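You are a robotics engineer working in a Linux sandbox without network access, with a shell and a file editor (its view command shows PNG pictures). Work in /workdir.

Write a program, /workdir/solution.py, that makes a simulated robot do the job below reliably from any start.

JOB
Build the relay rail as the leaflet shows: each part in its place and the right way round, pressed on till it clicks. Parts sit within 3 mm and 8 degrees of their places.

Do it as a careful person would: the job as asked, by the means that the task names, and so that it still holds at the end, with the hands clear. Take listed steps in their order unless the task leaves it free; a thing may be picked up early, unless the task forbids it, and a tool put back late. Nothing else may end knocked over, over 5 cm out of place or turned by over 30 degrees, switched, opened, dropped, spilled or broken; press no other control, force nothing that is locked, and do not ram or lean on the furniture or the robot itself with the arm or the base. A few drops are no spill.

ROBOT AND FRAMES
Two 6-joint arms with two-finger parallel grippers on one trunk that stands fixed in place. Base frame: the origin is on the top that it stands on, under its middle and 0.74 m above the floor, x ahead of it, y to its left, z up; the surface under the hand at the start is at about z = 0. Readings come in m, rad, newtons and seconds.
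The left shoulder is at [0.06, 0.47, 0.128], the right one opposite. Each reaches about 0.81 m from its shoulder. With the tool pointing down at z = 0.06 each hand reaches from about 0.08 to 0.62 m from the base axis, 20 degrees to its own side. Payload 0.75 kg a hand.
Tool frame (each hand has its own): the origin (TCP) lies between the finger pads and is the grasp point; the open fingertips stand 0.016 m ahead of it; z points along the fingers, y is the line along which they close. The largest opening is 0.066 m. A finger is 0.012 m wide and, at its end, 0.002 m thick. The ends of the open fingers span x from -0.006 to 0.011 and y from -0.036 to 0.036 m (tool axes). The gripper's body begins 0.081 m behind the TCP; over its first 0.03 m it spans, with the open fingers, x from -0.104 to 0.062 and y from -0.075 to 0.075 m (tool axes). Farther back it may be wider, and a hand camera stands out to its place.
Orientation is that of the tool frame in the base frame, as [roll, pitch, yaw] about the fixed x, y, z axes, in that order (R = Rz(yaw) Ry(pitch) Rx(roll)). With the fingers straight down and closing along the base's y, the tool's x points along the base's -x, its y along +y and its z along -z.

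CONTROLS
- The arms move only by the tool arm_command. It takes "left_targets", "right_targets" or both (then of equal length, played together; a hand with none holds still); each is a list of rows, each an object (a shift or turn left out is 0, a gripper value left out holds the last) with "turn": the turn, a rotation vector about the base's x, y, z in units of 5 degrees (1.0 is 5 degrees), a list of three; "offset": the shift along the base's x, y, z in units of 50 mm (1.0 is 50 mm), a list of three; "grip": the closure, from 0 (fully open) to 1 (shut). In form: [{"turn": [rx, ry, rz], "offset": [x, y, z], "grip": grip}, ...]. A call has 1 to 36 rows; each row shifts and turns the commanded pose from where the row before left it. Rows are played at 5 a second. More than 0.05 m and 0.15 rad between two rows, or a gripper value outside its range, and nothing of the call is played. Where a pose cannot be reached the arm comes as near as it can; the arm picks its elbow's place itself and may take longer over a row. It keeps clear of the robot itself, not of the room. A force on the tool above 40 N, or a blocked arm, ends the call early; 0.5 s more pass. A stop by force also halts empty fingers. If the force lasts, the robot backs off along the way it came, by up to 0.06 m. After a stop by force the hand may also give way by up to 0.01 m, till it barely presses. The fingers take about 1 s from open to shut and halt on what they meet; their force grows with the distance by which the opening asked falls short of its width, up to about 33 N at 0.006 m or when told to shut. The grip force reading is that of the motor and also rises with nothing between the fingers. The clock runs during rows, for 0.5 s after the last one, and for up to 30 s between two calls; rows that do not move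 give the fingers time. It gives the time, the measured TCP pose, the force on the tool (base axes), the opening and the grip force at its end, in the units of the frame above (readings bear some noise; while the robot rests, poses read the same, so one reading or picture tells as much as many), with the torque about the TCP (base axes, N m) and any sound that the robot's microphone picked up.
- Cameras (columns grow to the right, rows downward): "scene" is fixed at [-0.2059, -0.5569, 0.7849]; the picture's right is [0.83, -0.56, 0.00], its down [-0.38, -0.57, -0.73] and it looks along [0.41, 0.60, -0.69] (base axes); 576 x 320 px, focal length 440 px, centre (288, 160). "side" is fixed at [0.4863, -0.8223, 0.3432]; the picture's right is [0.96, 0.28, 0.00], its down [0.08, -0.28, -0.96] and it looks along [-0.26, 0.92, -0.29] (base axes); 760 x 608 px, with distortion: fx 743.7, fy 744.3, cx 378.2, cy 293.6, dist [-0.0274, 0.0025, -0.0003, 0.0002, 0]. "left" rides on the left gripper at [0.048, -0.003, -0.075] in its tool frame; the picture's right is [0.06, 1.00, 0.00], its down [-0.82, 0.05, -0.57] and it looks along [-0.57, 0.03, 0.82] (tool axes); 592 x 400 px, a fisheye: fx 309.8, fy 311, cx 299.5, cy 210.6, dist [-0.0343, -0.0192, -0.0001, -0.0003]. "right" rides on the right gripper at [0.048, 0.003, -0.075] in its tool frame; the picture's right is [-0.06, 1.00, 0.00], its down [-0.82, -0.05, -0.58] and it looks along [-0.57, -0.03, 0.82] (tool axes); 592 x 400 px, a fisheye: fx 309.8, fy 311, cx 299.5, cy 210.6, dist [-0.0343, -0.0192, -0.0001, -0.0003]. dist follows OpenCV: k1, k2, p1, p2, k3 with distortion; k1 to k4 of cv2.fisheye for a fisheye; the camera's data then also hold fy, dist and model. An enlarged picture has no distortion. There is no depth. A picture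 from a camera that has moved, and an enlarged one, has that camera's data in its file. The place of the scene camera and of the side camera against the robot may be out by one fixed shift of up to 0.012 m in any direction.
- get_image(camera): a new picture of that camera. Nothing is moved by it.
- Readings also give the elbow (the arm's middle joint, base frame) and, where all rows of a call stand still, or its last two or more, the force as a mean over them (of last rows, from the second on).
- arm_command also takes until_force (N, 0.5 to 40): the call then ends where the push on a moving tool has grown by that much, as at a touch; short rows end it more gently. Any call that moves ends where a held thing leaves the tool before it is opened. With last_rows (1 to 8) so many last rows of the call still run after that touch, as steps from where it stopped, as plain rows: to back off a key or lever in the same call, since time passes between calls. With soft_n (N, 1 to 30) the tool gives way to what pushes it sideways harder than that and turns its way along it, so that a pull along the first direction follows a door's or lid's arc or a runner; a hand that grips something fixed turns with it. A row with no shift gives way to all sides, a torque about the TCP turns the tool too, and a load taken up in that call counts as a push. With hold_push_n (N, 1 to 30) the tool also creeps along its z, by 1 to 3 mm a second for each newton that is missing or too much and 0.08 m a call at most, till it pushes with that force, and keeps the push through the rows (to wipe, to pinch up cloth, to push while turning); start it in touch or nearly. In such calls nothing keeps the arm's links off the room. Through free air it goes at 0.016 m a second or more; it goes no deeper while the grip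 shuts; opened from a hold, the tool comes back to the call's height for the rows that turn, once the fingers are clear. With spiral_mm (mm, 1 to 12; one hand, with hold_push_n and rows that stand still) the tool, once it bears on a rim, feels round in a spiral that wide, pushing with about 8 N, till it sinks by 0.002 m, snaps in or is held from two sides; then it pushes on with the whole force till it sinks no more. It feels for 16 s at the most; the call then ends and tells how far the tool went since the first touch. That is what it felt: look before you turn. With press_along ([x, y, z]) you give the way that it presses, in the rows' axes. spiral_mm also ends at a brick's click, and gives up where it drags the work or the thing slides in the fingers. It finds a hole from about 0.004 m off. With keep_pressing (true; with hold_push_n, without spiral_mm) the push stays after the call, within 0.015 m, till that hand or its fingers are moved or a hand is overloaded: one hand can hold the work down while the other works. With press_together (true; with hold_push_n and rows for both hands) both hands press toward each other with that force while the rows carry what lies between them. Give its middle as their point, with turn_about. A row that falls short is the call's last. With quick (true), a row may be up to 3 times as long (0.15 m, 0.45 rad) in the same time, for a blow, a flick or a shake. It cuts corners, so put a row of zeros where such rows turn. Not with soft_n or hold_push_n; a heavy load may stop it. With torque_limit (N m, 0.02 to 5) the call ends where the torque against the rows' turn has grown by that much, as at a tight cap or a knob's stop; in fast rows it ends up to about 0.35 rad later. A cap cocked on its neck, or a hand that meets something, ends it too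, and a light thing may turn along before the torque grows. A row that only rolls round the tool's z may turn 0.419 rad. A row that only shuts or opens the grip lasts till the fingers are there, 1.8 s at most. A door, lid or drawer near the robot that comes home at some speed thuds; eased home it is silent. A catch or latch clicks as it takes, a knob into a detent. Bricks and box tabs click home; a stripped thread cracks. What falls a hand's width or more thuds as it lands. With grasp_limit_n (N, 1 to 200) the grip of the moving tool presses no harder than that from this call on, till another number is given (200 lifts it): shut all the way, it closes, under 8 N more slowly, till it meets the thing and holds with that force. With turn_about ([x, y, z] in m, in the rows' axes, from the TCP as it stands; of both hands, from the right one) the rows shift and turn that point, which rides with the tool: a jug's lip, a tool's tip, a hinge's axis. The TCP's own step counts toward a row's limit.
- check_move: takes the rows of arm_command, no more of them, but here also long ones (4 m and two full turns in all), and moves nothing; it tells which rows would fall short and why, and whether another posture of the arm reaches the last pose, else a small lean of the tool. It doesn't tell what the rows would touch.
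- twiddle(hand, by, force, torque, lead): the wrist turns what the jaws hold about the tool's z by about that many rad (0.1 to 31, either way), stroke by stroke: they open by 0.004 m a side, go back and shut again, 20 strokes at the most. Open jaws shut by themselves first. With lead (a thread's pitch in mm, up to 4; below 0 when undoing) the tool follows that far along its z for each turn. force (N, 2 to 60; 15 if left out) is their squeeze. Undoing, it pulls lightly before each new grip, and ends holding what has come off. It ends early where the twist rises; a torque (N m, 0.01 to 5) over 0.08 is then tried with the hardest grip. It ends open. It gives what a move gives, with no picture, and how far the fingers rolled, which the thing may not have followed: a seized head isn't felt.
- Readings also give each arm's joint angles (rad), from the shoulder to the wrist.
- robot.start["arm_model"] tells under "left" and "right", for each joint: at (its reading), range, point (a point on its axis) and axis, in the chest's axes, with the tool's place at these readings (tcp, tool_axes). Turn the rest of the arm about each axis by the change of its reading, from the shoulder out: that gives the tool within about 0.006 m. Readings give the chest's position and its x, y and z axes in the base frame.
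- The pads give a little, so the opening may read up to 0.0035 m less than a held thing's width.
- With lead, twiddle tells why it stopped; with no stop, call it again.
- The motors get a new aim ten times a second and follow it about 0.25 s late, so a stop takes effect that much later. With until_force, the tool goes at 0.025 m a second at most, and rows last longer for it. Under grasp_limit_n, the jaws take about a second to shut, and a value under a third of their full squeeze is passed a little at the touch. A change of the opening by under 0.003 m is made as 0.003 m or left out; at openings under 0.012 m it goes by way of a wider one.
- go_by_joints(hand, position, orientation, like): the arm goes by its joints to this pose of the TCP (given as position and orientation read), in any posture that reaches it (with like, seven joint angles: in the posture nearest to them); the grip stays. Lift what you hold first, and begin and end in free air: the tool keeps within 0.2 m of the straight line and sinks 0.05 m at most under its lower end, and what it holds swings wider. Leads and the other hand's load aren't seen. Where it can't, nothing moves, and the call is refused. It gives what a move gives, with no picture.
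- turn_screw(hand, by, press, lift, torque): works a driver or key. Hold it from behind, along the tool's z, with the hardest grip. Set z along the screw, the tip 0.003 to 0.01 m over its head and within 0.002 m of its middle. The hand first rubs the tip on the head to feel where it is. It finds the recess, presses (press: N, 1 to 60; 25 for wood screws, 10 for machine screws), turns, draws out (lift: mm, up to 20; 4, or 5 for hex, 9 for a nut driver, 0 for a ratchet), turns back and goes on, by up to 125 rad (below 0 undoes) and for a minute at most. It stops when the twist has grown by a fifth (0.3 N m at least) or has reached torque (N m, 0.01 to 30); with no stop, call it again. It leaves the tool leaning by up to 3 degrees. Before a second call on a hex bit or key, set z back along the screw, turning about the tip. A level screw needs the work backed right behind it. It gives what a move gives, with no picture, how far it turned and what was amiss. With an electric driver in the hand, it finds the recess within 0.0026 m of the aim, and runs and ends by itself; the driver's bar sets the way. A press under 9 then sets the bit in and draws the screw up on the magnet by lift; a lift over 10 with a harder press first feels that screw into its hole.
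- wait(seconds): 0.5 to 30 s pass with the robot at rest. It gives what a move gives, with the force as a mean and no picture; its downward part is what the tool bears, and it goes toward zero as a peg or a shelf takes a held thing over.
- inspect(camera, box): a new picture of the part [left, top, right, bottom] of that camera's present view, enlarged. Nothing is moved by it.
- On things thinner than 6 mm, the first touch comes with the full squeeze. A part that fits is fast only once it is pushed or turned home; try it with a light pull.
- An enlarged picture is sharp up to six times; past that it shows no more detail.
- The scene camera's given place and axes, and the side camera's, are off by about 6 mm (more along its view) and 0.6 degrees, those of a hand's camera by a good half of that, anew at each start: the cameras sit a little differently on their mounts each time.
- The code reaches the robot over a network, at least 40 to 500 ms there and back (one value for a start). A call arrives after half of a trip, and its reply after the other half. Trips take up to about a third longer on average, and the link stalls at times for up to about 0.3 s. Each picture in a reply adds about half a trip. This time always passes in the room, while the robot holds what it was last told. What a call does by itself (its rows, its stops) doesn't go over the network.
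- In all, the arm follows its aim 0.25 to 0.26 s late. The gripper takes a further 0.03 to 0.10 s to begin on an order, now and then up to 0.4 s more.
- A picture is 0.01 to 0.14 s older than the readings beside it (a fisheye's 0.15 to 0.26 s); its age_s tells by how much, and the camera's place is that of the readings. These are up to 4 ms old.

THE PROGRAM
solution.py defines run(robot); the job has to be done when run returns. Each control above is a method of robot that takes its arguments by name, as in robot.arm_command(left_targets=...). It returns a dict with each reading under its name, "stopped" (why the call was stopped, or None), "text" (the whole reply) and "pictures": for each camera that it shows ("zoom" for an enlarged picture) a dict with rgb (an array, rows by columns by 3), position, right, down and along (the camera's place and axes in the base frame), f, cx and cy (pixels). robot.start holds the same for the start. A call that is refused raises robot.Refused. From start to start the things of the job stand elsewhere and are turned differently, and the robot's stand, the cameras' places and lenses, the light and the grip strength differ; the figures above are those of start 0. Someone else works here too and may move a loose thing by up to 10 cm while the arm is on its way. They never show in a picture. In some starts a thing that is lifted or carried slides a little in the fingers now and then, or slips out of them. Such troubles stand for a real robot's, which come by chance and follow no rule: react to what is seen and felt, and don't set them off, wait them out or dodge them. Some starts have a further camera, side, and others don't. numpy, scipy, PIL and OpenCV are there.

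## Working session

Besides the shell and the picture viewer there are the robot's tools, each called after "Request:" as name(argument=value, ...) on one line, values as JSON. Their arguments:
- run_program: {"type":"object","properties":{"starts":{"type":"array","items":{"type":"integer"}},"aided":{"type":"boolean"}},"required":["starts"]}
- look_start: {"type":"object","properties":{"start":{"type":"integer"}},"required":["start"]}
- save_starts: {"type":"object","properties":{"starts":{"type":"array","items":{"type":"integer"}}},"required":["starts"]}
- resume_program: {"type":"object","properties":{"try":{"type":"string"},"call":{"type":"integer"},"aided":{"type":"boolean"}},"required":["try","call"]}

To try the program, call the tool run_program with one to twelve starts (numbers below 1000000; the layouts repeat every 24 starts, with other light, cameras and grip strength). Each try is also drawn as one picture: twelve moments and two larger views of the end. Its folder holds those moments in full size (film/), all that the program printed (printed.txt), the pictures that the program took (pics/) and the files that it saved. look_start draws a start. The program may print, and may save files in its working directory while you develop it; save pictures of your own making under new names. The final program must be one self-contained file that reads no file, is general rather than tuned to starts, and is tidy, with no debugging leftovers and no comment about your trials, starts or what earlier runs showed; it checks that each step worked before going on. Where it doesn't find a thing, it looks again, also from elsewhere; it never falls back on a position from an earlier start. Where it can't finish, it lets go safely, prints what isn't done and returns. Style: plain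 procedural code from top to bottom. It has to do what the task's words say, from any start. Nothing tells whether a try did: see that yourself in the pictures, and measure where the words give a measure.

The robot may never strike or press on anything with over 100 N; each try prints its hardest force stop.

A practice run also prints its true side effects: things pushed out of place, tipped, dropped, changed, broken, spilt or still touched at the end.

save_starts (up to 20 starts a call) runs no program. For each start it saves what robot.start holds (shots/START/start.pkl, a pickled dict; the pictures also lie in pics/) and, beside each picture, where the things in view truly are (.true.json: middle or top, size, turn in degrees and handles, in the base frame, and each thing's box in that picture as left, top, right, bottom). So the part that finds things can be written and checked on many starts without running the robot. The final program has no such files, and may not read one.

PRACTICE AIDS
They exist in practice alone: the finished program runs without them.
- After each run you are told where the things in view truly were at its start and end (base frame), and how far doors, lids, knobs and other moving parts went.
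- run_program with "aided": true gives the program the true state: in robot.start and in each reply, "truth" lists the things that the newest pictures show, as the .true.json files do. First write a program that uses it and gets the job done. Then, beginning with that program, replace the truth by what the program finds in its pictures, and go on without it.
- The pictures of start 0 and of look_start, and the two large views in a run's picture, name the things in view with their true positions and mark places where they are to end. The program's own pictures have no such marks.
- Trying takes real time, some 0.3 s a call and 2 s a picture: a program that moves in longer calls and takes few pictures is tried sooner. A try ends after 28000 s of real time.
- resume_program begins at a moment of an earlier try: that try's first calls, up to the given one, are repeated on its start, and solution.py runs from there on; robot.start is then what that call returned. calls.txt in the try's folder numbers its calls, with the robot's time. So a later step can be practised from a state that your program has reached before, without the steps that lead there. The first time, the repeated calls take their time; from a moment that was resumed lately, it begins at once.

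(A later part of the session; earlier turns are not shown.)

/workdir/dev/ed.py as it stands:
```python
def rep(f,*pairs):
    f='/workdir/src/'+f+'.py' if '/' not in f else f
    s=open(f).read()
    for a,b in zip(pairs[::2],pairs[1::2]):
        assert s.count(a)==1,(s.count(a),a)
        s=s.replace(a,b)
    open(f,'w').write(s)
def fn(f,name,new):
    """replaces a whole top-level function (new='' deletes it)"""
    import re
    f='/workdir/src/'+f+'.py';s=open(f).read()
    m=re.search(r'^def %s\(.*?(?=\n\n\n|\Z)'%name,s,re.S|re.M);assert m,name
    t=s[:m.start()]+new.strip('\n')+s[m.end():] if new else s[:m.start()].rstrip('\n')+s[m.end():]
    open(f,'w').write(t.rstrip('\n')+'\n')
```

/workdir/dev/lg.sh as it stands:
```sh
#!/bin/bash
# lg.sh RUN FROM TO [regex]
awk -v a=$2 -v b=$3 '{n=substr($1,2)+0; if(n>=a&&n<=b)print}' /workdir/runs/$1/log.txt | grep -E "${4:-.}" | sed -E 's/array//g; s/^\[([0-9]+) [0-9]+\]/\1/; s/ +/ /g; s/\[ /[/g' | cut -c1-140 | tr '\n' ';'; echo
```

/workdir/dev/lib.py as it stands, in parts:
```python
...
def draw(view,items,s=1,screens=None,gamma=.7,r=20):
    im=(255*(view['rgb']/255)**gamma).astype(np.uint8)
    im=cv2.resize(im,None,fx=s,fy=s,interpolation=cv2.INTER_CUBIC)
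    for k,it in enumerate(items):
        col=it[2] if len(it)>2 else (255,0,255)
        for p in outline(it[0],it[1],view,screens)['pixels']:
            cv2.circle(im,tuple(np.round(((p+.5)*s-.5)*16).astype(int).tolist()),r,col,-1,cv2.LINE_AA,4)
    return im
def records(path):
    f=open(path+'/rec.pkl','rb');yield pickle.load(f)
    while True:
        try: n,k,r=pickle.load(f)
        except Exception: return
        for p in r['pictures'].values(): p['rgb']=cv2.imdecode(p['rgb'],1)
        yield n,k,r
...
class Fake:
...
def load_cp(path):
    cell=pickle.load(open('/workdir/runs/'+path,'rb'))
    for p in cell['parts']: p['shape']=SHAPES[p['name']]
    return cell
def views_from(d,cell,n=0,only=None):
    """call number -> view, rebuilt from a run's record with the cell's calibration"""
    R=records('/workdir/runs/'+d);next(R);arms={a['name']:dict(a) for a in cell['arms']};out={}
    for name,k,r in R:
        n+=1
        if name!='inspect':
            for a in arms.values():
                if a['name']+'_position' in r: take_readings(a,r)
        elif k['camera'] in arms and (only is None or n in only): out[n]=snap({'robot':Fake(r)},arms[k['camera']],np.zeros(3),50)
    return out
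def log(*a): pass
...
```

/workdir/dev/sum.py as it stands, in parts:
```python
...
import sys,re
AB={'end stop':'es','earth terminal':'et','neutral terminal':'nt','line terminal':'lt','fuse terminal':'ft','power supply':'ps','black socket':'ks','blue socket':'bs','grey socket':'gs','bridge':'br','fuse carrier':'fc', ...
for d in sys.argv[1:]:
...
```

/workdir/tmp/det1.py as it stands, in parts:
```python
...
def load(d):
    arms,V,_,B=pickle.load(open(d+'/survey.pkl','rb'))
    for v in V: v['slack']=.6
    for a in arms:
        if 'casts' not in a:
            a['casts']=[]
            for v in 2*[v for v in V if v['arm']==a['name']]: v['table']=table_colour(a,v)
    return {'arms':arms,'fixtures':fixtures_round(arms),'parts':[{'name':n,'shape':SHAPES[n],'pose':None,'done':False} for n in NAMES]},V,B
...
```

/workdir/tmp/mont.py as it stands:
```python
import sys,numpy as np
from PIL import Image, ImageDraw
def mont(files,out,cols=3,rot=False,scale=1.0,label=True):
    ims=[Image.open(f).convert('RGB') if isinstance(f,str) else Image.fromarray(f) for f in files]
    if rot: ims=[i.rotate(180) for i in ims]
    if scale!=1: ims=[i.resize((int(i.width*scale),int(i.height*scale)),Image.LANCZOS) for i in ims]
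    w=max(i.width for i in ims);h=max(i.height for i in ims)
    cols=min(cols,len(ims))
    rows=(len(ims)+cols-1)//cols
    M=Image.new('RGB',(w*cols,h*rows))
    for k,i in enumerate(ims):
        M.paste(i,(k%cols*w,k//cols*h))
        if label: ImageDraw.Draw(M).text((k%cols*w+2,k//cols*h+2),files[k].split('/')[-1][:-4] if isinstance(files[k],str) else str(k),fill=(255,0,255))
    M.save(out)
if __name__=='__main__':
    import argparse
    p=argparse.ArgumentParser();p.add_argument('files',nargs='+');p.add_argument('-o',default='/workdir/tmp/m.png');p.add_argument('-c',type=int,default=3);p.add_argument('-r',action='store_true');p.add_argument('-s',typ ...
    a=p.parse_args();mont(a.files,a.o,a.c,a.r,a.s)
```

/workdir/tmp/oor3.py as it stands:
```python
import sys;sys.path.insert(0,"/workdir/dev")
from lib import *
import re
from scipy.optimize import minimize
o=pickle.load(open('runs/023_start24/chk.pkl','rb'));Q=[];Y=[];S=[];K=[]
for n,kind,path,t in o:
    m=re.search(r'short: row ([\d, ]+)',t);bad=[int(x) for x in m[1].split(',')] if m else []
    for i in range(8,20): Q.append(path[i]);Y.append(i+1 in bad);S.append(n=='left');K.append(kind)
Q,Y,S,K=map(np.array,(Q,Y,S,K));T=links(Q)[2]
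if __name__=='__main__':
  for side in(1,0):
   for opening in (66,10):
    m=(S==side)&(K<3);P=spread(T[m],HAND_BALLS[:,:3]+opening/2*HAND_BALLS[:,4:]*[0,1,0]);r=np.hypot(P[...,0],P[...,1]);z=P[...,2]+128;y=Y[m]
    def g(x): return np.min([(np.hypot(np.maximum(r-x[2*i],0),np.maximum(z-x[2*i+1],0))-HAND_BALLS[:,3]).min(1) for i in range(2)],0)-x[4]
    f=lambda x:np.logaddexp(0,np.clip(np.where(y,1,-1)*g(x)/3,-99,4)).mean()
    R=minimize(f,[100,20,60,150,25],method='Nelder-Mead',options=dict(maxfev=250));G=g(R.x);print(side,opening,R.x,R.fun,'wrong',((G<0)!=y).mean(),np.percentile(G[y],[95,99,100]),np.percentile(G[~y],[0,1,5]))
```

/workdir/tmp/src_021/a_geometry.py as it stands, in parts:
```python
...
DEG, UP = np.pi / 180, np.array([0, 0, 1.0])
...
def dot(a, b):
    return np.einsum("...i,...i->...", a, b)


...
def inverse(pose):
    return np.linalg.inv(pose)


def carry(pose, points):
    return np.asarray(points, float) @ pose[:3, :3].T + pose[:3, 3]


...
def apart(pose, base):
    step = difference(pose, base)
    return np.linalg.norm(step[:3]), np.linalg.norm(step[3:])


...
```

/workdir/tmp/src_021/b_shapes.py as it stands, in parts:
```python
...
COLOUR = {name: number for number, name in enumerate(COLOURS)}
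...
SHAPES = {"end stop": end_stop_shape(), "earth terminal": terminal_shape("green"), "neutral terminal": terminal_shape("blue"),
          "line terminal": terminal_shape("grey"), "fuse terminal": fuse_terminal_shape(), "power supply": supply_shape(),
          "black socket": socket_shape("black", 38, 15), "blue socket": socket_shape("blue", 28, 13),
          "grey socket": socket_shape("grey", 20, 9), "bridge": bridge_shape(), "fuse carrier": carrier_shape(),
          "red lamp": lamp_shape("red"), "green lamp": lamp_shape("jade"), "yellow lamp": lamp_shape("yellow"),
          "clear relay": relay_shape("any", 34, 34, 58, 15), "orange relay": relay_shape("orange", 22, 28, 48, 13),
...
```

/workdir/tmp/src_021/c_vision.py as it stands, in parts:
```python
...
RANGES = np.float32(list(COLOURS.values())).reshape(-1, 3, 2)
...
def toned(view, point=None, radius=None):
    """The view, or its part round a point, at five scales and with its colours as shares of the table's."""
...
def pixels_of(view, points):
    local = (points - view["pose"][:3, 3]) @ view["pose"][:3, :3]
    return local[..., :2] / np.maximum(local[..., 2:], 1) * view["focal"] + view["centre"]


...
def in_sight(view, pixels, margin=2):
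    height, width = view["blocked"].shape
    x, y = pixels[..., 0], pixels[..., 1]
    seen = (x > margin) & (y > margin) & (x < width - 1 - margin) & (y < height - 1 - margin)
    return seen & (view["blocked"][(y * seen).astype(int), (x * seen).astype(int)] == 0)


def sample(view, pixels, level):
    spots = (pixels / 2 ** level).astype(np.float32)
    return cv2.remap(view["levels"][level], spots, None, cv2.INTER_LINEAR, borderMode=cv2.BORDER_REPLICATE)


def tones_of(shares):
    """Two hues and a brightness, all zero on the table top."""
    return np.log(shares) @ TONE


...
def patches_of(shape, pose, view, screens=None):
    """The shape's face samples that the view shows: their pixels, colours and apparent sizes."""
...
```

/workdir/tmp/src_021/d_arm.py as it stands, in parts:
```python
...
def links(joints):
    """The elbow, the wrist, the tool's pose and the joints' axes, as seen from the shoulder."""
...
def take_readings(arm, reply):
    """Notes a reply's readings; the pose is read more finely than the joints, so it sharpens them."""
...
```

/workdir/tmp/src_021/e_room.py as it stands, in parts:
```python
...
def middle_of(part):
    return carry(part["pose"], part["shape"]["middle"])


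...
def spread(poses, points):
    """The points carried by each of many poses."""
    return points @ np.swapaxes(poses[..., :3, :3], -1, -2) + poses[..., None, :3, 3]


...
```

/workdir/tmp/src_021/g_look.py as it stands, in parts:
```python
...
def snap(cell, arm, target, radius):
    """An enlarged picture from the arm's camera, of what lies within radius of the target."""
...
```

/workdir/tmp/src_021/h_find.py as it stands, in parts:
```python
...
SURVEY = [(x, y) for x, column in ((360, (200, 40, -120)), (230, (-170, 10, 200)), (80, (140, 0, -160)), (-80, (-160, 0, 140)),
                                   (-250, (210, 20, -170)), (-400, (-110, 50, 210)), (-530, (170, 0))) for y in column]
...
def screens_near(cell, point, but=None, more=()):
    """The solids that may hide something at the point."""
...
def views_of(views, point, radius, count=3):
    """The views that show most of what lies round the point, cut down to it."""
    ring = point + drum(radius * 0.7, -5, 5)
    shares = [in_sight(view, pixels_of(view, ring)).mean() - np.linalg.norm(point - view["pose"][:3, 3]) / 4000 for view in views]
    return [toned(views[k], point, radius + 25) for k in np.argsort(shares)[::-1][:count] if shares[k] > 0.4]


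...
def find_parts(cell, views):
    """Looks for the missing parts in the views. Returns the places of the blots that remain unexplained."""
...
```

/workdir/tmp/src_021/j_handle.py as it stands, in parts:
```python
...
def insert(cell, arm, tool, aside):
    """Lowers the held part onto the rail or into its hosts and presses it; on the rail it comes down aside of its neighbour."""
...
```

View /workdir/tmp/m.png

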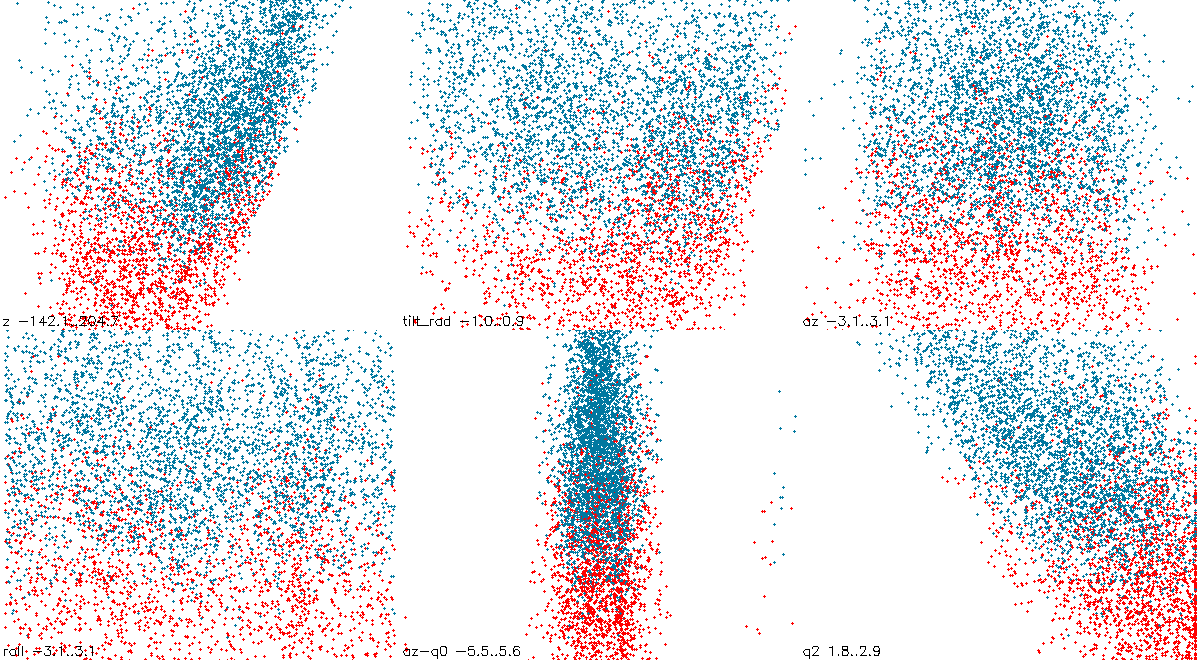

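```bash
cd /workdir && cat > tmp/oor5.py <<'E'
import sys;sys.path.insert(0,"/workdir/tmp")
from oor3 import *
def segd(T,a,b,p,q):
    P=spread(T,np.linspace(a,b,9)[:,None]*UP);u=q-p;s=np.clip((P-p)@u/(u@u),0,1);return np.linalg.norm(P-p-s[...,None]*u,axis=-1).min(1)
m=K<3;y=Y[m];Tm=T[m]
def fit(g,x0,y):
    for s in(8,3,1.5):
        f=lambda x:np.logaddexp(0,np.clip(np.where(y,1,-1)*g(x)/s,-99,4)).mean()
        R=minimize(f,x0,method='Powell',options=dict(maxfev=1200));x0=R.x
    G=g(R.x);print(R.x,R.fun,'wrong',((G<0)!=y).mean(),np.percentile(G[y],[95,99,100]),np.percentile(G[~y],[0,1,5]));return G
G=fit(lambda x:segd(Tm,x[0],x[1],x[2]*UP,x[3]*UP)-x[4],[-200,-50,-100,10,160],y)
G=fit(lambda x:np.minimum(segd(Tm,x[0],x[1],x[2]*UP,x[3]*UP)-x[4],segd(Tm,x[5],x[6],x[7]*UP,x[8]*UP)-x[9]),[-200,-50,-100,10,160,-100,-30,-128,-100,175],y)
w=(G>8)&y;print(w.sum());print(Q[m][w][::len(Q[m][w])//10+1])
m=K==3;Tm=T[m].copy();Tm[:,:3,3]+=np.where(S[m,None],[60,470,128],[60,-470,128]);print('trunk',Y[m].mean())
fit(lambda x:segd(Tm,x[0],x[1],np.array([x[2],0,x[5]]),np.array([x[3],0,x[6]]))-x[4],[-200,-50,0,-50,100,0,400],Y[m])
E
python tmp/oor5.py
```

```text
[-176.53  -61.87 -204.32  -87.81  177.9 ] 0.4420341305156062 wrong 0.12658428390367554 [29.14 55.09 97.95] [-38.97 -16.74  -2.53]
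[-1770.87  -221.61   -87.85    -7.09   163.59  -413.16   -60.62  -128.38   -88.21   177.36] 0.4316943226191716 wrong 0.12610899873257286 [25.82 50.51 98.39] [-38.99 -16.28  -2.51]
349
[[-1.09 -0.69  2.53  0.02  1.38 -1.27]
 [-2.02  0.41  2.25 -0.04  1.52 -0.7 ]
 [-2.06 -0.52  2.67  0.94  1.78  0.21]
 [ 1.69 -0.26  2.48 -0.42  1.81  2.06]
 [ 0.39 -1.16  2.57 -0.57  1.99 -0.06]
 [-0.76 -1.16  2.66  0.62  2.08  0.4 ]
 [-2.07 -0.44  2.55  0.12  1.13  2.14]
 [-0.4  -0.11  2.5   0.6   1.8   2.41]
 [ 0.36 -1.05  2.78 -0.79  2.05  0.4 ]
 [-0.16 -0.93  2.78  1.04  1.9  -2.13]]
trunk 0.3400383141762452
[-164.33  -70.79   32.99 -127.4   113.12    1.37  326.87] 0.32509589400687416 wrong 0.09339080459770115 [24.17 47.1  98.21] [-56.24 -21.38  -2.49]
```

```bash
cd /workdir && sed -i 's/for i in range(8,20): Q/for i in range(5,bad[0] if bad else 20): Q/' tmp/oor3.py && python tmp/oor5.py | cut -c1-200 | grep -v "^ \[\|^\[\["; python tmp/oor3.py
```

```text
[ -89.05  -53.75 -106.32  -91.17  167.13] 0.12565068954786118 wrong 0.03833744543556652 [33.13 50.45 59.49] [-24.54  -2.19  11.64]
[-11996.24  -1049.62   -100.       10.      160.      -65.82    -69.97    -93.33   -104.71    172.12] 0.1240145582939807 wrong 0.035870184095653825 [34.37 49.76 58.68] [-22.13  -0.62  13.13]
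88
trunk 0.053631284916201116
[ -66.46 -168.46   30.74 -122.99  110.07  -15.93  324.36] 0.07775744123839876 wrong 0.024022346368715083 [ 7.69 23.84 27.83] [-33.08  -9.18  15.13]
1 66 [-326.69   49.77   26.35   35.67   86.71] 0.10489976145685699 wrong 0.03456892961266139 [37.01 50.44 58.26] [-14.53   0.54  11.65]
1 10 [91.69 23.48 67.12 71.28 39.99] 0.15528027436624947 wrong 0.04997917534360683 [45.92 61.9  74.13] [-21.24  -3.67  10.34]
0 66 [-123.43  -26.07 -109.39  -42.71  231.53] 0.06389706601935066 wrong 0.024755927475592746 [15.01 25.16 38.14] [-20.87  -2.19  11.42]
0 10 [67.51 24.71 80.74 63.81 30.56] 0.06906914390728851 wrong 0.023361227336122732 [49.62 63.52 74.62] [-16.2    1.73  17.3 ]
```

```bash
cd /workdir && cat > tmp/oor6.py <<'E'
import sys;sys.path.insert(0,"/workdir/tmp")
from oor3 import *
m=K<3;T=T[m];Q=Q[m];y=Y[m];S=S[m];Ti=inverse(T);tiles=[]
for c in([0,0,-100.],):
  L=spread(Ti,np.array([c]))[:,0];r=np.hypot(L[:,0],L[:,1]);az=np.arctan2(np.abs(L[:,1]),L[:,0])
  for side in(1,0):
    for lo,hi in((0,.6),(.6,1.2),(1.2,1.95),(1.95,2.55),(2.55,3.2)):
        im=np.full((330,240,3),255,np.uint8);k=(az>=lo)&(az<hi)&(S==side)
        for b in(0,1):
            for a,z in zip(r[k&(y==b)],L[k&(y==b),2]): cv2.circle(im,(int(a),int(130+z)),1+b,(0,0,255) if b else (160,120,0),-1)
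        cv2.circle(im,(0,130-68),172,(0,160,0));cv2.putText(im,'%d %.1f'%(side,lo),(2,12),0,.45,(0,0,0));tiles.append(im)
cv2.imwrite('tmp/m.png',np.vstack([np.hstack(tiles[:5]),np.hstack(tiles[5:])]))
w=y&(np.hypot(r,L[:,2]+68)>200);print(np.c_[Q[w],T[w][:,:3,3],S[w]][::3].round(1))
E
python tmp/oor6.py
```

```text
[[  -1.6   -1.1    2.8    1.1    1.8    0.3  176.4    1.7   59.6    1. ]
 [   0.1    0.1    2.3   -0.2    1.8    0.6  118.9  -28.4  -15.9    1. ]
 [  -1.3   -0.6    2.7    0.9    1.7    2.   166.5  -11.5   33.4    1. ]
 [  -2.2   -0.5    2.7    0.8    1.9    0.1  103.9  -98.    43.2    1. ]
 [  -1.8   -0.8    2.6   -0.5    1.9   -0.6  -92.4    5.8   48.9    1. ]
 [  -2.5   -0.8    2.5   -0.3    2.     2.6  -51.7   37.    56.9    1. ]
 [  -2.    -0.1    2.4    0.2    1.5   -2.2  -25.7 -144.3  -50.1    1. ]
 [   1.1   -0.9    2.7   -0.6    2.    -0.8   78.9  -61.    46.4    0. ]
 [   1.3   -1.     2.7    0.7    1.8    2.  -119.6   44.2   33.3    0. ]
 [  -0.4   -0.9    2.5    0.3    1.8    0.1   67.    45.2   30.3    1. ]
 [   0.1    0.3    2.2    0.3    1.8    0.2  129.3   83.8  -44.4    1. ]
 [   0.    -0.5    2.4   -0.     2.     0.5   49.6   -1.8   40.3    1. ]]
```

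View /workdir/tmp/m.png

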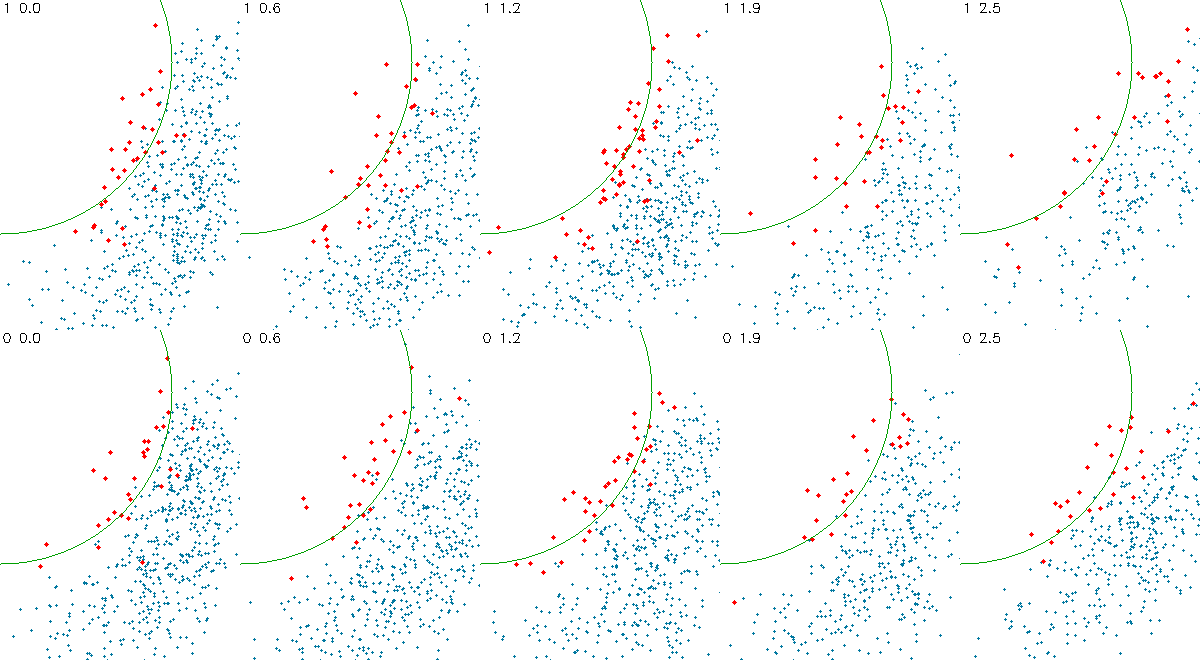

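```bash
cd /workdir && cat > tmp/oor7.py <<'E'
import sys;sys.path.insert(0,"/workdir/tmp")
from oor3 import *
c=load_cp('021_start24/cp110.pkl');off=np.where(S[:,None],c['arms'][0]['offsets'],c['arms'][1]['offsets']);print(off[[0,-1]]/DEG)
def fit(g,x0,y):
    for s in(6,3):
        f=lambda x:(np.logaddexp(0,np.clip(np.where(y,1,-1)*g(x)/s,-99,8))*np.where(y,3,1)).mean()+1e-6*((x-X0)**2).sum()
        X0=np.array(x0,float) if s==6 else X0
        R=minimize(f,x0,method='BFGS',options=dict(maxiter=150,gtol=1e-6));x0=R.x
    G=g(R.x);print(R.x.round(),'%.3f'%R.fun,'wrong',((G<0)!=y).sum(),np.percentile(G[y],[90,95,99,100]),np.percentile(G[~y],[0,1,5]));return G
def seg(P,p,q):
    u=q-p;s=np.clip(dot(P-p,u)/dot(u,u),0,1);return np.linalg.norm(P-p-s[...,None]*u,axis=-1)
for k in(0,1):
    m=K<3;y=Y[m];e,w,Tm,_=links(Q[m]+k*off[m]);at=lambda *p:spread(Tm,np.array([p],float))[:,0];N=lambda v:np.linalg.norm(v,axis=-1)
    g=lambda x:np.min([N(at(0,0,x[0])-x[1]*UP)-x[2],N(at(-90,0,-120)-x[3]*UP)-x[4],seg(at(0,0,x[5]),0*e,e)-x[6],seg(at(0,0,x[7]),x[8]*UP,x[9]*UP)-x[10],
      np.minimum(*[N(at(0,s*x[11],x[12])-x[13]*UP) for s in(-1,1)])-x[14]],0)
    G=fit(g,[-68,-100,168,-80,130,-30,90,-10,-120,0,100,40,-60,-80,130],y)
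    print(np.c_[Q[m],S[m],G][y&(G>12)].round(1)[:8])
E
python tmp/oor7.py
```

```text
[[ 0.86  0.01  0.12 -2.45 -0.29 -1.94]
 [ 0.61  0.28  0.42 -1.89  0.4  -0.46]]
[ -18. -117.  161.  -61.  121.  -76.  119.  -19. -120.   -7.   86.   29.  -76. -102.  163.] 0.156 wrong 199 [ 2.52  5.91 13.64 23.2 ] [-30.48  -7.52   4.37]
[[-1.6 -1.1  2.8  1.1  1.8  0.3  1.  17.7]
 [-0.  -0.8  2.7  1.   1.5  2.2  0.  13.6]
 [ 0.1  0.1  2.3 -0.2  1.8  0.6  1.  13.6]
 [-2.1 -1.1  2.6  0.8  2.   0.1  1.  13.1]
 [-2.  -0.1  2.4  0.2  1.5 -2.2  1.  15.1]
 [ 0.1  0.3  2.2  0.3  1.8  0.2  1.  23.2]]
[  -1. -125.  150.  -61.  119.  -71.  115.  -20. -120.   -8.   86.   27.  -78.  -87.  159.] 0.175 wrong 206 [ 4.22  6.45 13.21 18.62] [-26.66  -8.54   3.9 ]
[[-1.6 -1.1  2.8  1.1  1.8  0.3  1.  18.6]
 [ 0.1  0.1  2.3 -0.2  1.8  0.6  1.  18.2]
 [ 0.1 -1.2  2.8 -1.   2.   2.7  0.  12.6]
 [-2.  -0.1  2.4  0.2  1.5 -2.2  1.  12. ]
 [ 0.1  0.3  2.2  0.3  1.8  0.2  1.  18.6]
 [-1.8 -0.5  2.6 -0.1  1.1 -2.2  1.  13.3]]
```

```bash
cd /workdir && cat dev/sheet.py; dev/lg.sh 021_start26 540 660 "measure|steer|take|colour|hold|refit"; dev/lg.sh 021_start24 817 836 "steer|take|colour|hold|refit"; dev/lg.sh 021_start24 290 297 "steer|take|colour|hold|refit"; ls runs/021_start26/v0[56]* | xargs -n1 basename | tr '\n' ' '
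```

```text
import sys,glob,cv2,numpy as np
fs=[f for g in sys.argv[3:] for f in sorted(glob.glob(g))];n=int(sys.argv[1]);s=int(sys.argv[2]);ims=[]
for f in fs:
    im=cv2.resize(cv2.imread(f),(s,s),interpolation=cv2.INTER_AREA);cv2.putText(im,f.split('/')[-1][:-4],(3,13),0,.42,(0,255,255),1);ims.append(im)
ims+=[ims[0]*0]*(-len(ims)%n)
cv2.imwrite('/workdir/tmp/m.png',np.vstack([np.hstack(ims[i:i+n]) for i in range(0,len(ims),n)]))
540 measure red lamp 0.35 [-9.7 1.7 0. -162.2 -78. 4.2] gap [-0.93] [-0. -1. -0.05];543 refit red lamp 0.15 [0.3 -0. -0.1 0.1 -0.3 -0.6];543 colour 0.16 1;549 measure red lamp 0.39 [0.5 -0.6 0.1 0.8 -2.2 -0.6] gap [-0.33] [0. -1. -0.01];552 refit red lamp 0.41 [-0.4 0.2 -0. -0.1 0.1 -0.1];552 colour 0.52 1;553 steer 0 [-4. -1.6 8.5];563 measure red lamp 0.39 [-0. -0.1 -0.1 0.4 -0.3 0.2] gap [-0.34] [-0. -1. -0.];566 refit red lamp 0.15 [0.2 0.1 -0.1 -0. -0.1 -0.3];566 colour 0.17 1;576 measure red lamp 0.4 [-0.1 0.3 -0.1 -0. -0. -0. ] gap [-0.39] [0. -1. -0.];578 refit red lamp 0.36 [-0.3 -0.3 -0.1 -0.3 0.6 -0.2];578 colour 0.48 1;579 steer 0 [-2.8 0.3 8.1];590 measure red lamp 0.47 [-0.2 0.3 -0.1 0.2 0.1 0.3] gap [-0.76] [-0. -1. -0.01];593 refit red lamp 0.23 [0. 0.1 -0.1 0. -0.1 0.1];593 colour 0.28 1;603 measure red lamp 0.5 [-0.1 0.1 0.3 0. 0.1 -0. ] gap [-0.51] [-0. -1. -0.01];605 refit red lamp 0.17 [0. 0.2 -0.2 -0.1 -0.1 -0. ];605 colour 0.19 1;612 measure black socket 0.18 [-0.1 0.3 -0.3 -0.3 0.1 -0.1] gap [-0.87] [-0. 0.01 1. ];624 measure black socket 0.38 [-0.2 -0.3 -0.6 -0.1 -0.3 0. ] gap [-0.83] [-0.01 -0. 1. ];626 refit black socket 0.24 [0.6 0. -0.1 -0.1 0.6 0. ];626 colour 0.36 1;635 measure black socket 0.39 [0.5 -0.3 -0.1 0.1 0.5 0.1] gap [-0.95] [0. 0. 1.];637 refit black socket 0.23 [0.2 0.2 -0. -0.3 0.1 -0. ];637 colour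 0.34 1;646 measure black socket 0.26 [-0.1 0.1 0.1 0. 0.2 0. ] gap [-0.88] [0.01 0. 1. ];
819 refit bridge 0.24 [0.3 0.7 -0.3 -0.1 -0. 0. ];819 colour 0.27 1;827 refit bridge 0.28 [0.2 0.9 -0.3 0.1 0.1 -0.2];827 colour 0.32 1;
292 refit green lamp 0.32 [0.1 -0.2 0.1 -0.1 -0.1 -0. ];292 colour 0.49 1;
v0500_take.jpg v0509_hold0.jpg v0509_hold1.jpg v0533_done0.jpg v0533_done1.jpg v0540_measure0.jpg v0540_measure1.jpg v0543_take.jpg v0549_measure0.jpg v0549_measure1.jpg v0552_take.jpg v0563_measure0.jpg v0563_measure1.jpg v0563_measure2.jpg v0566_take.jpg v0576_measure0.jpg v0576_measure1.jpg v0576_measure2.jpg v0578_take.jpg v0590_measure0.jpg v0590_measure1.jpg v0590_measure2.jpg v0593_take.jpg v0603_measure0.jpg v0603_measure1.jpg v0603_measure2.jpg v0605_take.jpg v0612_measure0.jpg v0612_measure1.jpg v0624_measure0.jpg v0624_measure1.jpg v0626_take.jpg v0635_measure0.jpg v0635_measure1.jpg v0635_measure2.jpg v0637_take.jpg v0646_measure0.jpg v0646_measure1.jpg v0646_measure2.jpg v0661_measure0.jpg v0661_measure1.jpg v0661_measure2.jpg v0663_take.jpg v0672_measure0.jpg v0672_measure1.jpg v0672_measure2.jpg v0674_take.jpg v0683_measure0.jpg v0683_measure1.jpg v0683_measure2.jpg v0686_take.jpg v0695_measure0.jpg v0695_measure1.jpg v0695_measure2.jpg 
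```

```bash
cd /workdir && python dev/sheet.py 4 310 'runs/021_start26/v054[039]*' runs/021_start26/v0552* runs/021_start26/v0605* 'runs/021_start26/v0612*' 'runs/021_start26/v0626*' 'runs/021_start24/v0424*' runs/021_start24/v0819* runs/021_start24/v0827* runs/021_start24/v0292*
```

```text
(no output)
```

View /workdir/tmp/m.png

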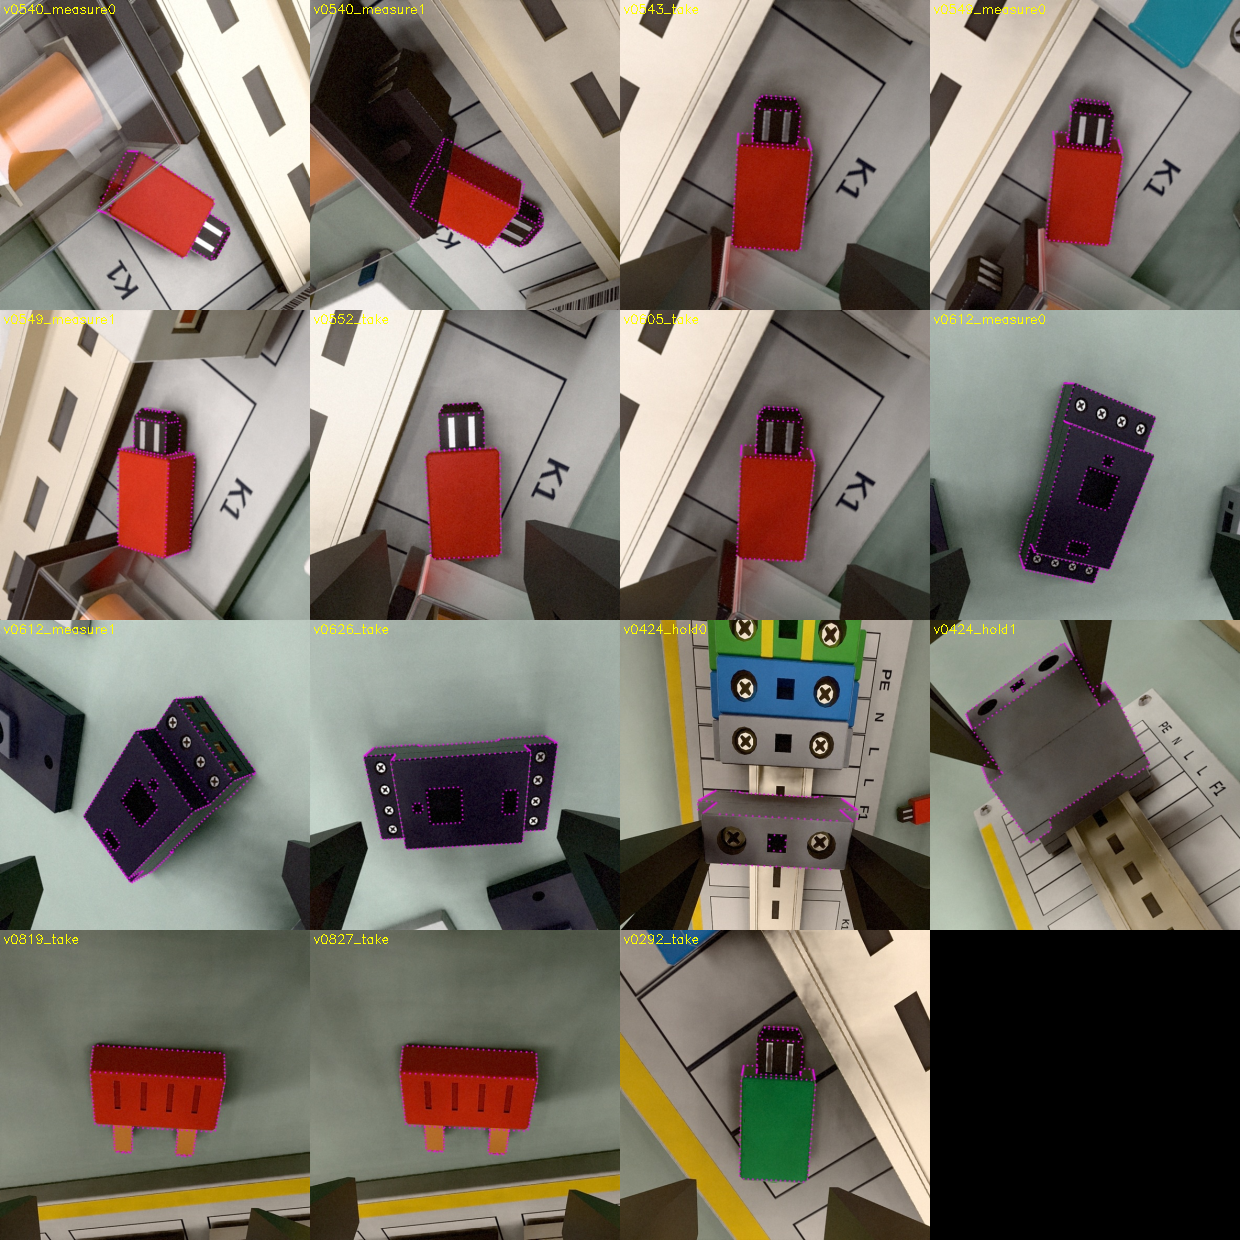

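```bash
cd /workdir
cat > tmp/col5.py <<'E'
import sys;sys.path.insert(0,"/workdir/dev")
from lib import *
def one(d):
    out=[];cps=sorted(int(f.split('cp')[-1][:-4]) for f in glob.glob('runs/%s/cp*.pkl'%d));C=[load_cp('%s/cp%d.pkl'%(d,k)) for k in cps]
    R=records('runs/'+d);next(R);arms={a['name']:dict(a,part=None) for a in C[0]['arms']};n=0
    for name,k,r in R:
        n+=1
        if name!='inspect':
            for a in arms.values():
                if a['name']+'_position' in r: take_readings(a,r)
            continue
        i=np.searchsorted(cps,n)
        if i>=len(cps) or n<30 or (n%2 and n>cps[0]): continue
        a,b=C[max(i-1,0)],C[i];cell=dict(a,arms=list(arms.values()));v=toned(snap({'robot':Fake(r),'clicks':0},arms[k['camera']],np.zeros(3),50))
        for p,q in zip(a['parts'],b['parts']):
            if p['pose'] is None or not(n<cps[i-1]+9 or(q['pose'] is not None and apart(p['pose'],q['pose'])[0]<1.5)): continue
            if not in_sight(v,pixels_of(v,middle_of(p))): continue
            S=p['shape'];eye=carry(inverse(p['pose']),v['pose'][:3,3]);scr=screens_near(cell,middle_of(p),p)
            px,t,ar=patches_of(dict(S,tint=np.arange(len(S['tint']))),p['pose'],v,scr)
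            if len(t)<8: continue
            to=tones_of(sample(v,px[None],1))[0];key=S['tint'][t]*10+np.abs(S['facing'][t]).argmax(1)
            for g in set(key):
                m=key==g
                if g//10>2 and m.sum()>6: out.append((d,n,p['name'],g//10,np.median(to[m],0),ar[m].sum()/ar.sum(),v['focal'],v['table'][1],(p['pose'][2,:3]@S['facing'][t[m][0]])))
    return out
from multiprocessing import Pool
ds=[x[5:] for g in sys.argv[2:] for x in sorted(glob.glob('runs/%s*'%g))]
pickle.dump(sum(Pool(2).map(one,ds,1),[]),open(sys.argv[1],'wb'))
E
time python tmp/col5.py tmp/col021.pkl 021
cat > tmp/col6.py <<'E'
import sys;sys.path.insert(0,"/workdir/dev")
from lib import *
D=sum((pickle.load(open(f,'rb')) for f in glob.glob('tmp/col0*.pkl')),[]);tiles=[]
for name in sys.argv[1:]:
    c=COLOUR[name];L=[x for x in D if x[3]==c and (x[5]>.15 or name in('teal','copper','navy')) and (x[2]!='clear relay' or name=='copper')];T=np.array([x[4] for x in L]);R=RANGES[c]
    for k in(0,1):
        im=np.full((200,200,3),255,np.uint8);w=R[k,1]-R[k,0];lo,hi=R[k,0]-max(.7*w,.15),R[k,1]+max(.7*w,.15);f=lambda a,b:(int(200*(a-lo)/(hi-lo)),int(200*(1-b)/3))
        cv2.rectangle(im,f(R[k,0],R[2,0]),f(R[k,1],R[2,1]),(0,0,0));cv2.drawMarker(im,f(0,0),(0,0,0),0,9)
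        for x in L: cv2.circle(im,f(x[4][k],x[4][2]),1,[(0,0,255),(0,160,0),(255,0,0),(200,0,200),(0,160,200),(160,160,0),(90,90,90)][int(x[0].split('start')[1])%7],-1)
        cv2.putText(im,'%s %s %.2f..%.2f'%(name,'rb'[k],lo,hi),(2,11),0,.38,(0,0,0));im[-1]=im[:,-1]=150;tiles.append(im)
tiles+=[tiles[0]*0]*(-len(tiles)%6)
cv2.imwrite('tmp/m.png',np.vstack([np.hstack(tiles[i:i+6]) for i in range(0,len(tiles),6)]))
E
python tmp/col6.py black grey white beige red orange yellow green jade blue teal copper
```

```text
real	0m18.363s
user	0m30.858s
sys	0m1.245s
```

View /workdir/tmp/m.png

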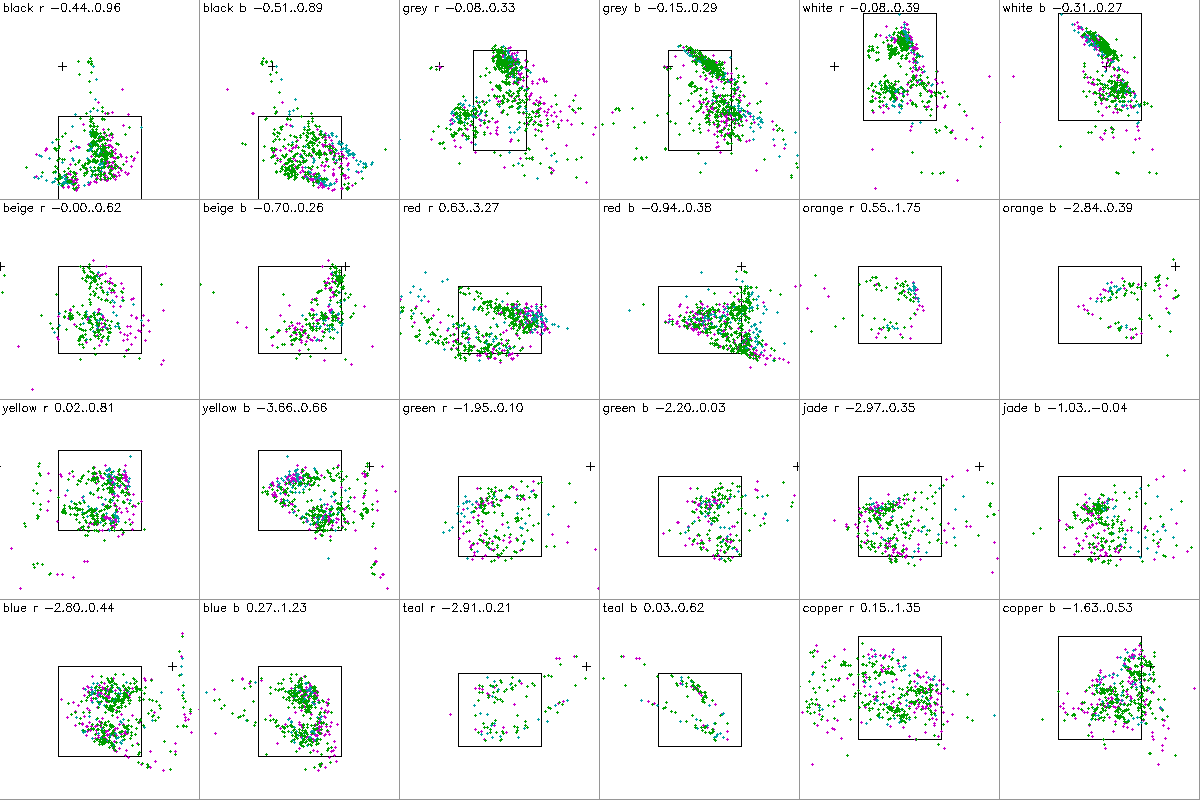

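```bash
cd /workdir && dev/lg.sh 021_start26 60 116 "found|LOST" | sed -E 's/\.[0-9]+ / /g' | cut -c1-1500; grep -c . runs/021_start26/log.txt; grep "clear relay" runs/021_start26/log.txt | cut -c1-150; cat tmp/det1.py
```

```text
114 found blue socket 0 [380 -12 15.68] [0. -0. 1.];114 found earth terminal 0 [-231 -5 7.23] [-1. -0 0. ];114 found neutral terminal 0 [-49 -120 7.87] [-1. -0. 0.];114 found power supply 0 [212 -69 17.49] [1. 0. 0.];114 found end stop 0 [-382 51 19.79] [-0. -0 1. ];114 found fuse carrier 0 [-34 -41 15.64] [1. 0. -0.];114 found fuse terminal 0 [-257 -117 8.55] [-1. -0. 0.];114 found orange relay 0 [225 32 10.38] [1. 0. -0.];114 found end stop 0 [-166 -143 20.77] [-0. 0 1. ];114 found bridge 0 [107 76 4.16] [0. -1. -0.];114 found white relay 0 [12 88 6.18] [1. -0 -0.01];114 found green lamp 0 [168 85 4.93] [0 -1. -0.01];114 found yellow lamp 0 [-280 149 4.54] [0. 1. -0.];114 found line terminal 0 [-288 205 6.34] [1. 0 0. ];114 found grey socket 0 [256 154 9.53] [1. -0. -0.01];114 found black socket 0 [356 122 15.63] [0. -0. 1.];114 found line terminal 0 [-295 82 6.98] [-1. -0 -0. ];114 found red lamp 0 [52 32 12.71] [0. 1. -0.];114 found clear relay 0 [-383 -268 28.71] [0 -0 0.85];
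494
[114 299] found clear relay 0.45 [-383.28 -268.62   28.71] [ 0.5  -0.2   0.85]
import sys;sys.path.insert(0,"/workdir/dev")
from lib import *
NAMES=list(SHAPES)+['end stop','line terminal']
TR=pickle.load(open('tmp/truth.pkl','rb'))
def load(d):
    arms,V,_,B=pickle.load(open(d+'/survey.pkl','rb'))
    for v in V: v['slack']=.6
    for a in arms:
        if 'casts' not in a:
            a['casts']=[]
            for v in 2*[v for v in V if v['arm']==a['name']]: v['table']=table_colour(a,v)
    return {'arms':arms,'fixtures':fixtures_round(arms),'parts':[{'name':n,'shape':SHAPES[n],'pose':None,'done':False} for n in NAMES]},V,B
if __name__=='__main__':
  for d in sys.argv[1:]:
    cell,V,B=load(d);st=int(d.split('start')[-1])%24;t=time.process_time()
    left=find_parts(cell,V);T=np.array([carry(B,np.array(t['centre'])*1000) for s,t in TR if s==st]);o=[]
    for p in cell['parts']:
        n=''.join(w[:3] for w in p['name'].split())
        if p['pose'] is None: o.append(n+':MISSING(%.2f)'%max([0]+[f[0] for f in cell['found'] if f[2]==p['name']]));continue
        c=carry(p['pose'],p['shape']['corners']);m=(c.min(0)+c.max(0))/2;e=np.linalg.norm(T-m,axis=1).min()
        o.append('%s:%.2f'%(n,p['score'])+('' if e<12 or 'relay' in p['name'] else '(OFF %d)'%e)+(' z%.1f'%c[:,2].min() if abs(c[:,2].min())>1.2 else '')+(' tilt%d'%np.degrees(np.arccos(np.abs(p['pose'][2,:3]).max())) if np.abs(p['pose'][2,:3]).max()<.997 else ''))
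    false=[(round(float(f[0]),2),f[2],f[1][:3,3].round().tolist()) for f in cell['found'] if f[0]>.3 and not any(p['name']==f[2] and p['pose'] is not None and np.linalg.norm(carry(p['pose'],p['shape']['middle'])-carry(f[1],p['shape']['middle']))<25 for p in cell['parts'])]
    print(d[5:],'%.0fs'%(time.process_time()-t),len(cell['found']),', '.join(o),'| false',sorted(false)[::-1][:3],flush=True)
    pickle.dump([(p['name'],p['pose'],p.get('score')) for p in cell['parts']],open(d+'/found.pkl','wb'))
```

```bash
cd /workdir && cat >> dev/lib.py <<'E'
def first_cp(d): return min(int(f.split('cp')[-1][:-4]) for f in glob.glob('/workdir/runs/%s/cp*.pkl'%d))
def survey_of(d):
    """the cell with no part found yet, and the survey's views"""
    k=first_cp(d);cell=load_cp('%s/cp%d.pkl'%(d,k));f='/workdir/runs/%s/sv.pkl'%d
    if not os.path.exists(f):
        a=max(int(l.split()[0][1:]) for l in open('/workdir/runs/%s/log.txt'%d) if ' calibrated ' in l)
        pickle.dump(list(views_from(d,cell,0,range(a+1,k+1)).values())[:len(SURVEY)],open(f,'wb'))
    for p in cell['parts']: p['was']=p['pose'];p['pose']=None
    return cell,pickle.load(open(f,'rb'))
E
sed -i "s/        n+=1\n//" dev/lib.py && python - <<'E'
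import sys;sys.path.insert(0,'dev')
from ed import *
rep('/workdir/dev/lib.py',"        n+=1\n","        n+=1\n        if only is not None and n>max(only): break\n")
E
cat > tmp/det2.py <<'E'
import sys;sys.path.insert(0,"/workdir/dev")
from lib import *
cell,V=survey_of(sys.argv[1]);name=sys.argv[2];find_parts(cell,V);ims=[]
F=sorted([f for f in cell['found'] if f[2]==name and f[1] is not None],key=lambda f:-f[0]);S=SHAPES[name];seen=[]
for s,P,_ in F:
    m=carry(P,S['middle']);print(round(s,2),m.round(),end=' ')
    if len(seen)<3 and all(np.linalg.norm(m-o)>30 for o in seen):
        seen.append(m);ims+=([cv2.resize(draw(v,[(S,P)],2,r=12),(300,300)) for v in views_of(V,m,45)]*3)[:3]
cv2.imwrite('tmp/m.png',np.vstack([np.hstack(ims[i:i+3]) for i in range(0,len(ims),3)])[...,::-1])
E
python tmp/det2.py 021_start26 "clear relay"
```

```text
Traceback (most recent call last):
  File "/workdir/tmp/det2.py", line 3, in <module>
    cell,V=survey_of(sys.argv[1]);name=sys.argv[2];find_parts(cell,V);ims=[]
           ~~~~~~~~~^^^^^^^^^^^^^
  File "/workdir/dev/lib.py", line 55, in survey_of
    pickle.dump(list(views_from(d,cell,0,range(a+1,k+1)).values())[:len(SURVEY)],open(f,'wb'))
                     ~~~~~~~~~~^^^^^^^^^^^^^^^^^^^^^^^^^
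  File "/workdir/dev/lib.py", line 42, in views_from
    elif k['camera'] in arms and (only is None or n in only): out[n]=snap({'robot':Fake(r)},arms[k['camera']],np.zeros(3),50)
                                                                     ~~~~^^^^^^^^^^^^^^^^^^^^^^^^^^^^^^^^^^^^^^^^^^^^^^^^^^^^
  File "/workdir/src/g_look.py", line 25, in snap
    picture = listen(cell, arm, cell["robot"].inspect(camera=arm["name"], box=frame))["pictures"]["zoom"]
              ~~~~~~^^^^^^^^^^^^^^^^^^^^^^^^^^^^^^^^^^^^^^^^^^^^^^^^^^^^^^^^^^^^^^^^^
  File "/workdir/src/f_motion.py", line 21, in listen
    cell["clicks"] += heard.count("snap") - heard.count("pop")
    ~~~~^^^^^^^^^^
KeyError: 'clicks'
```

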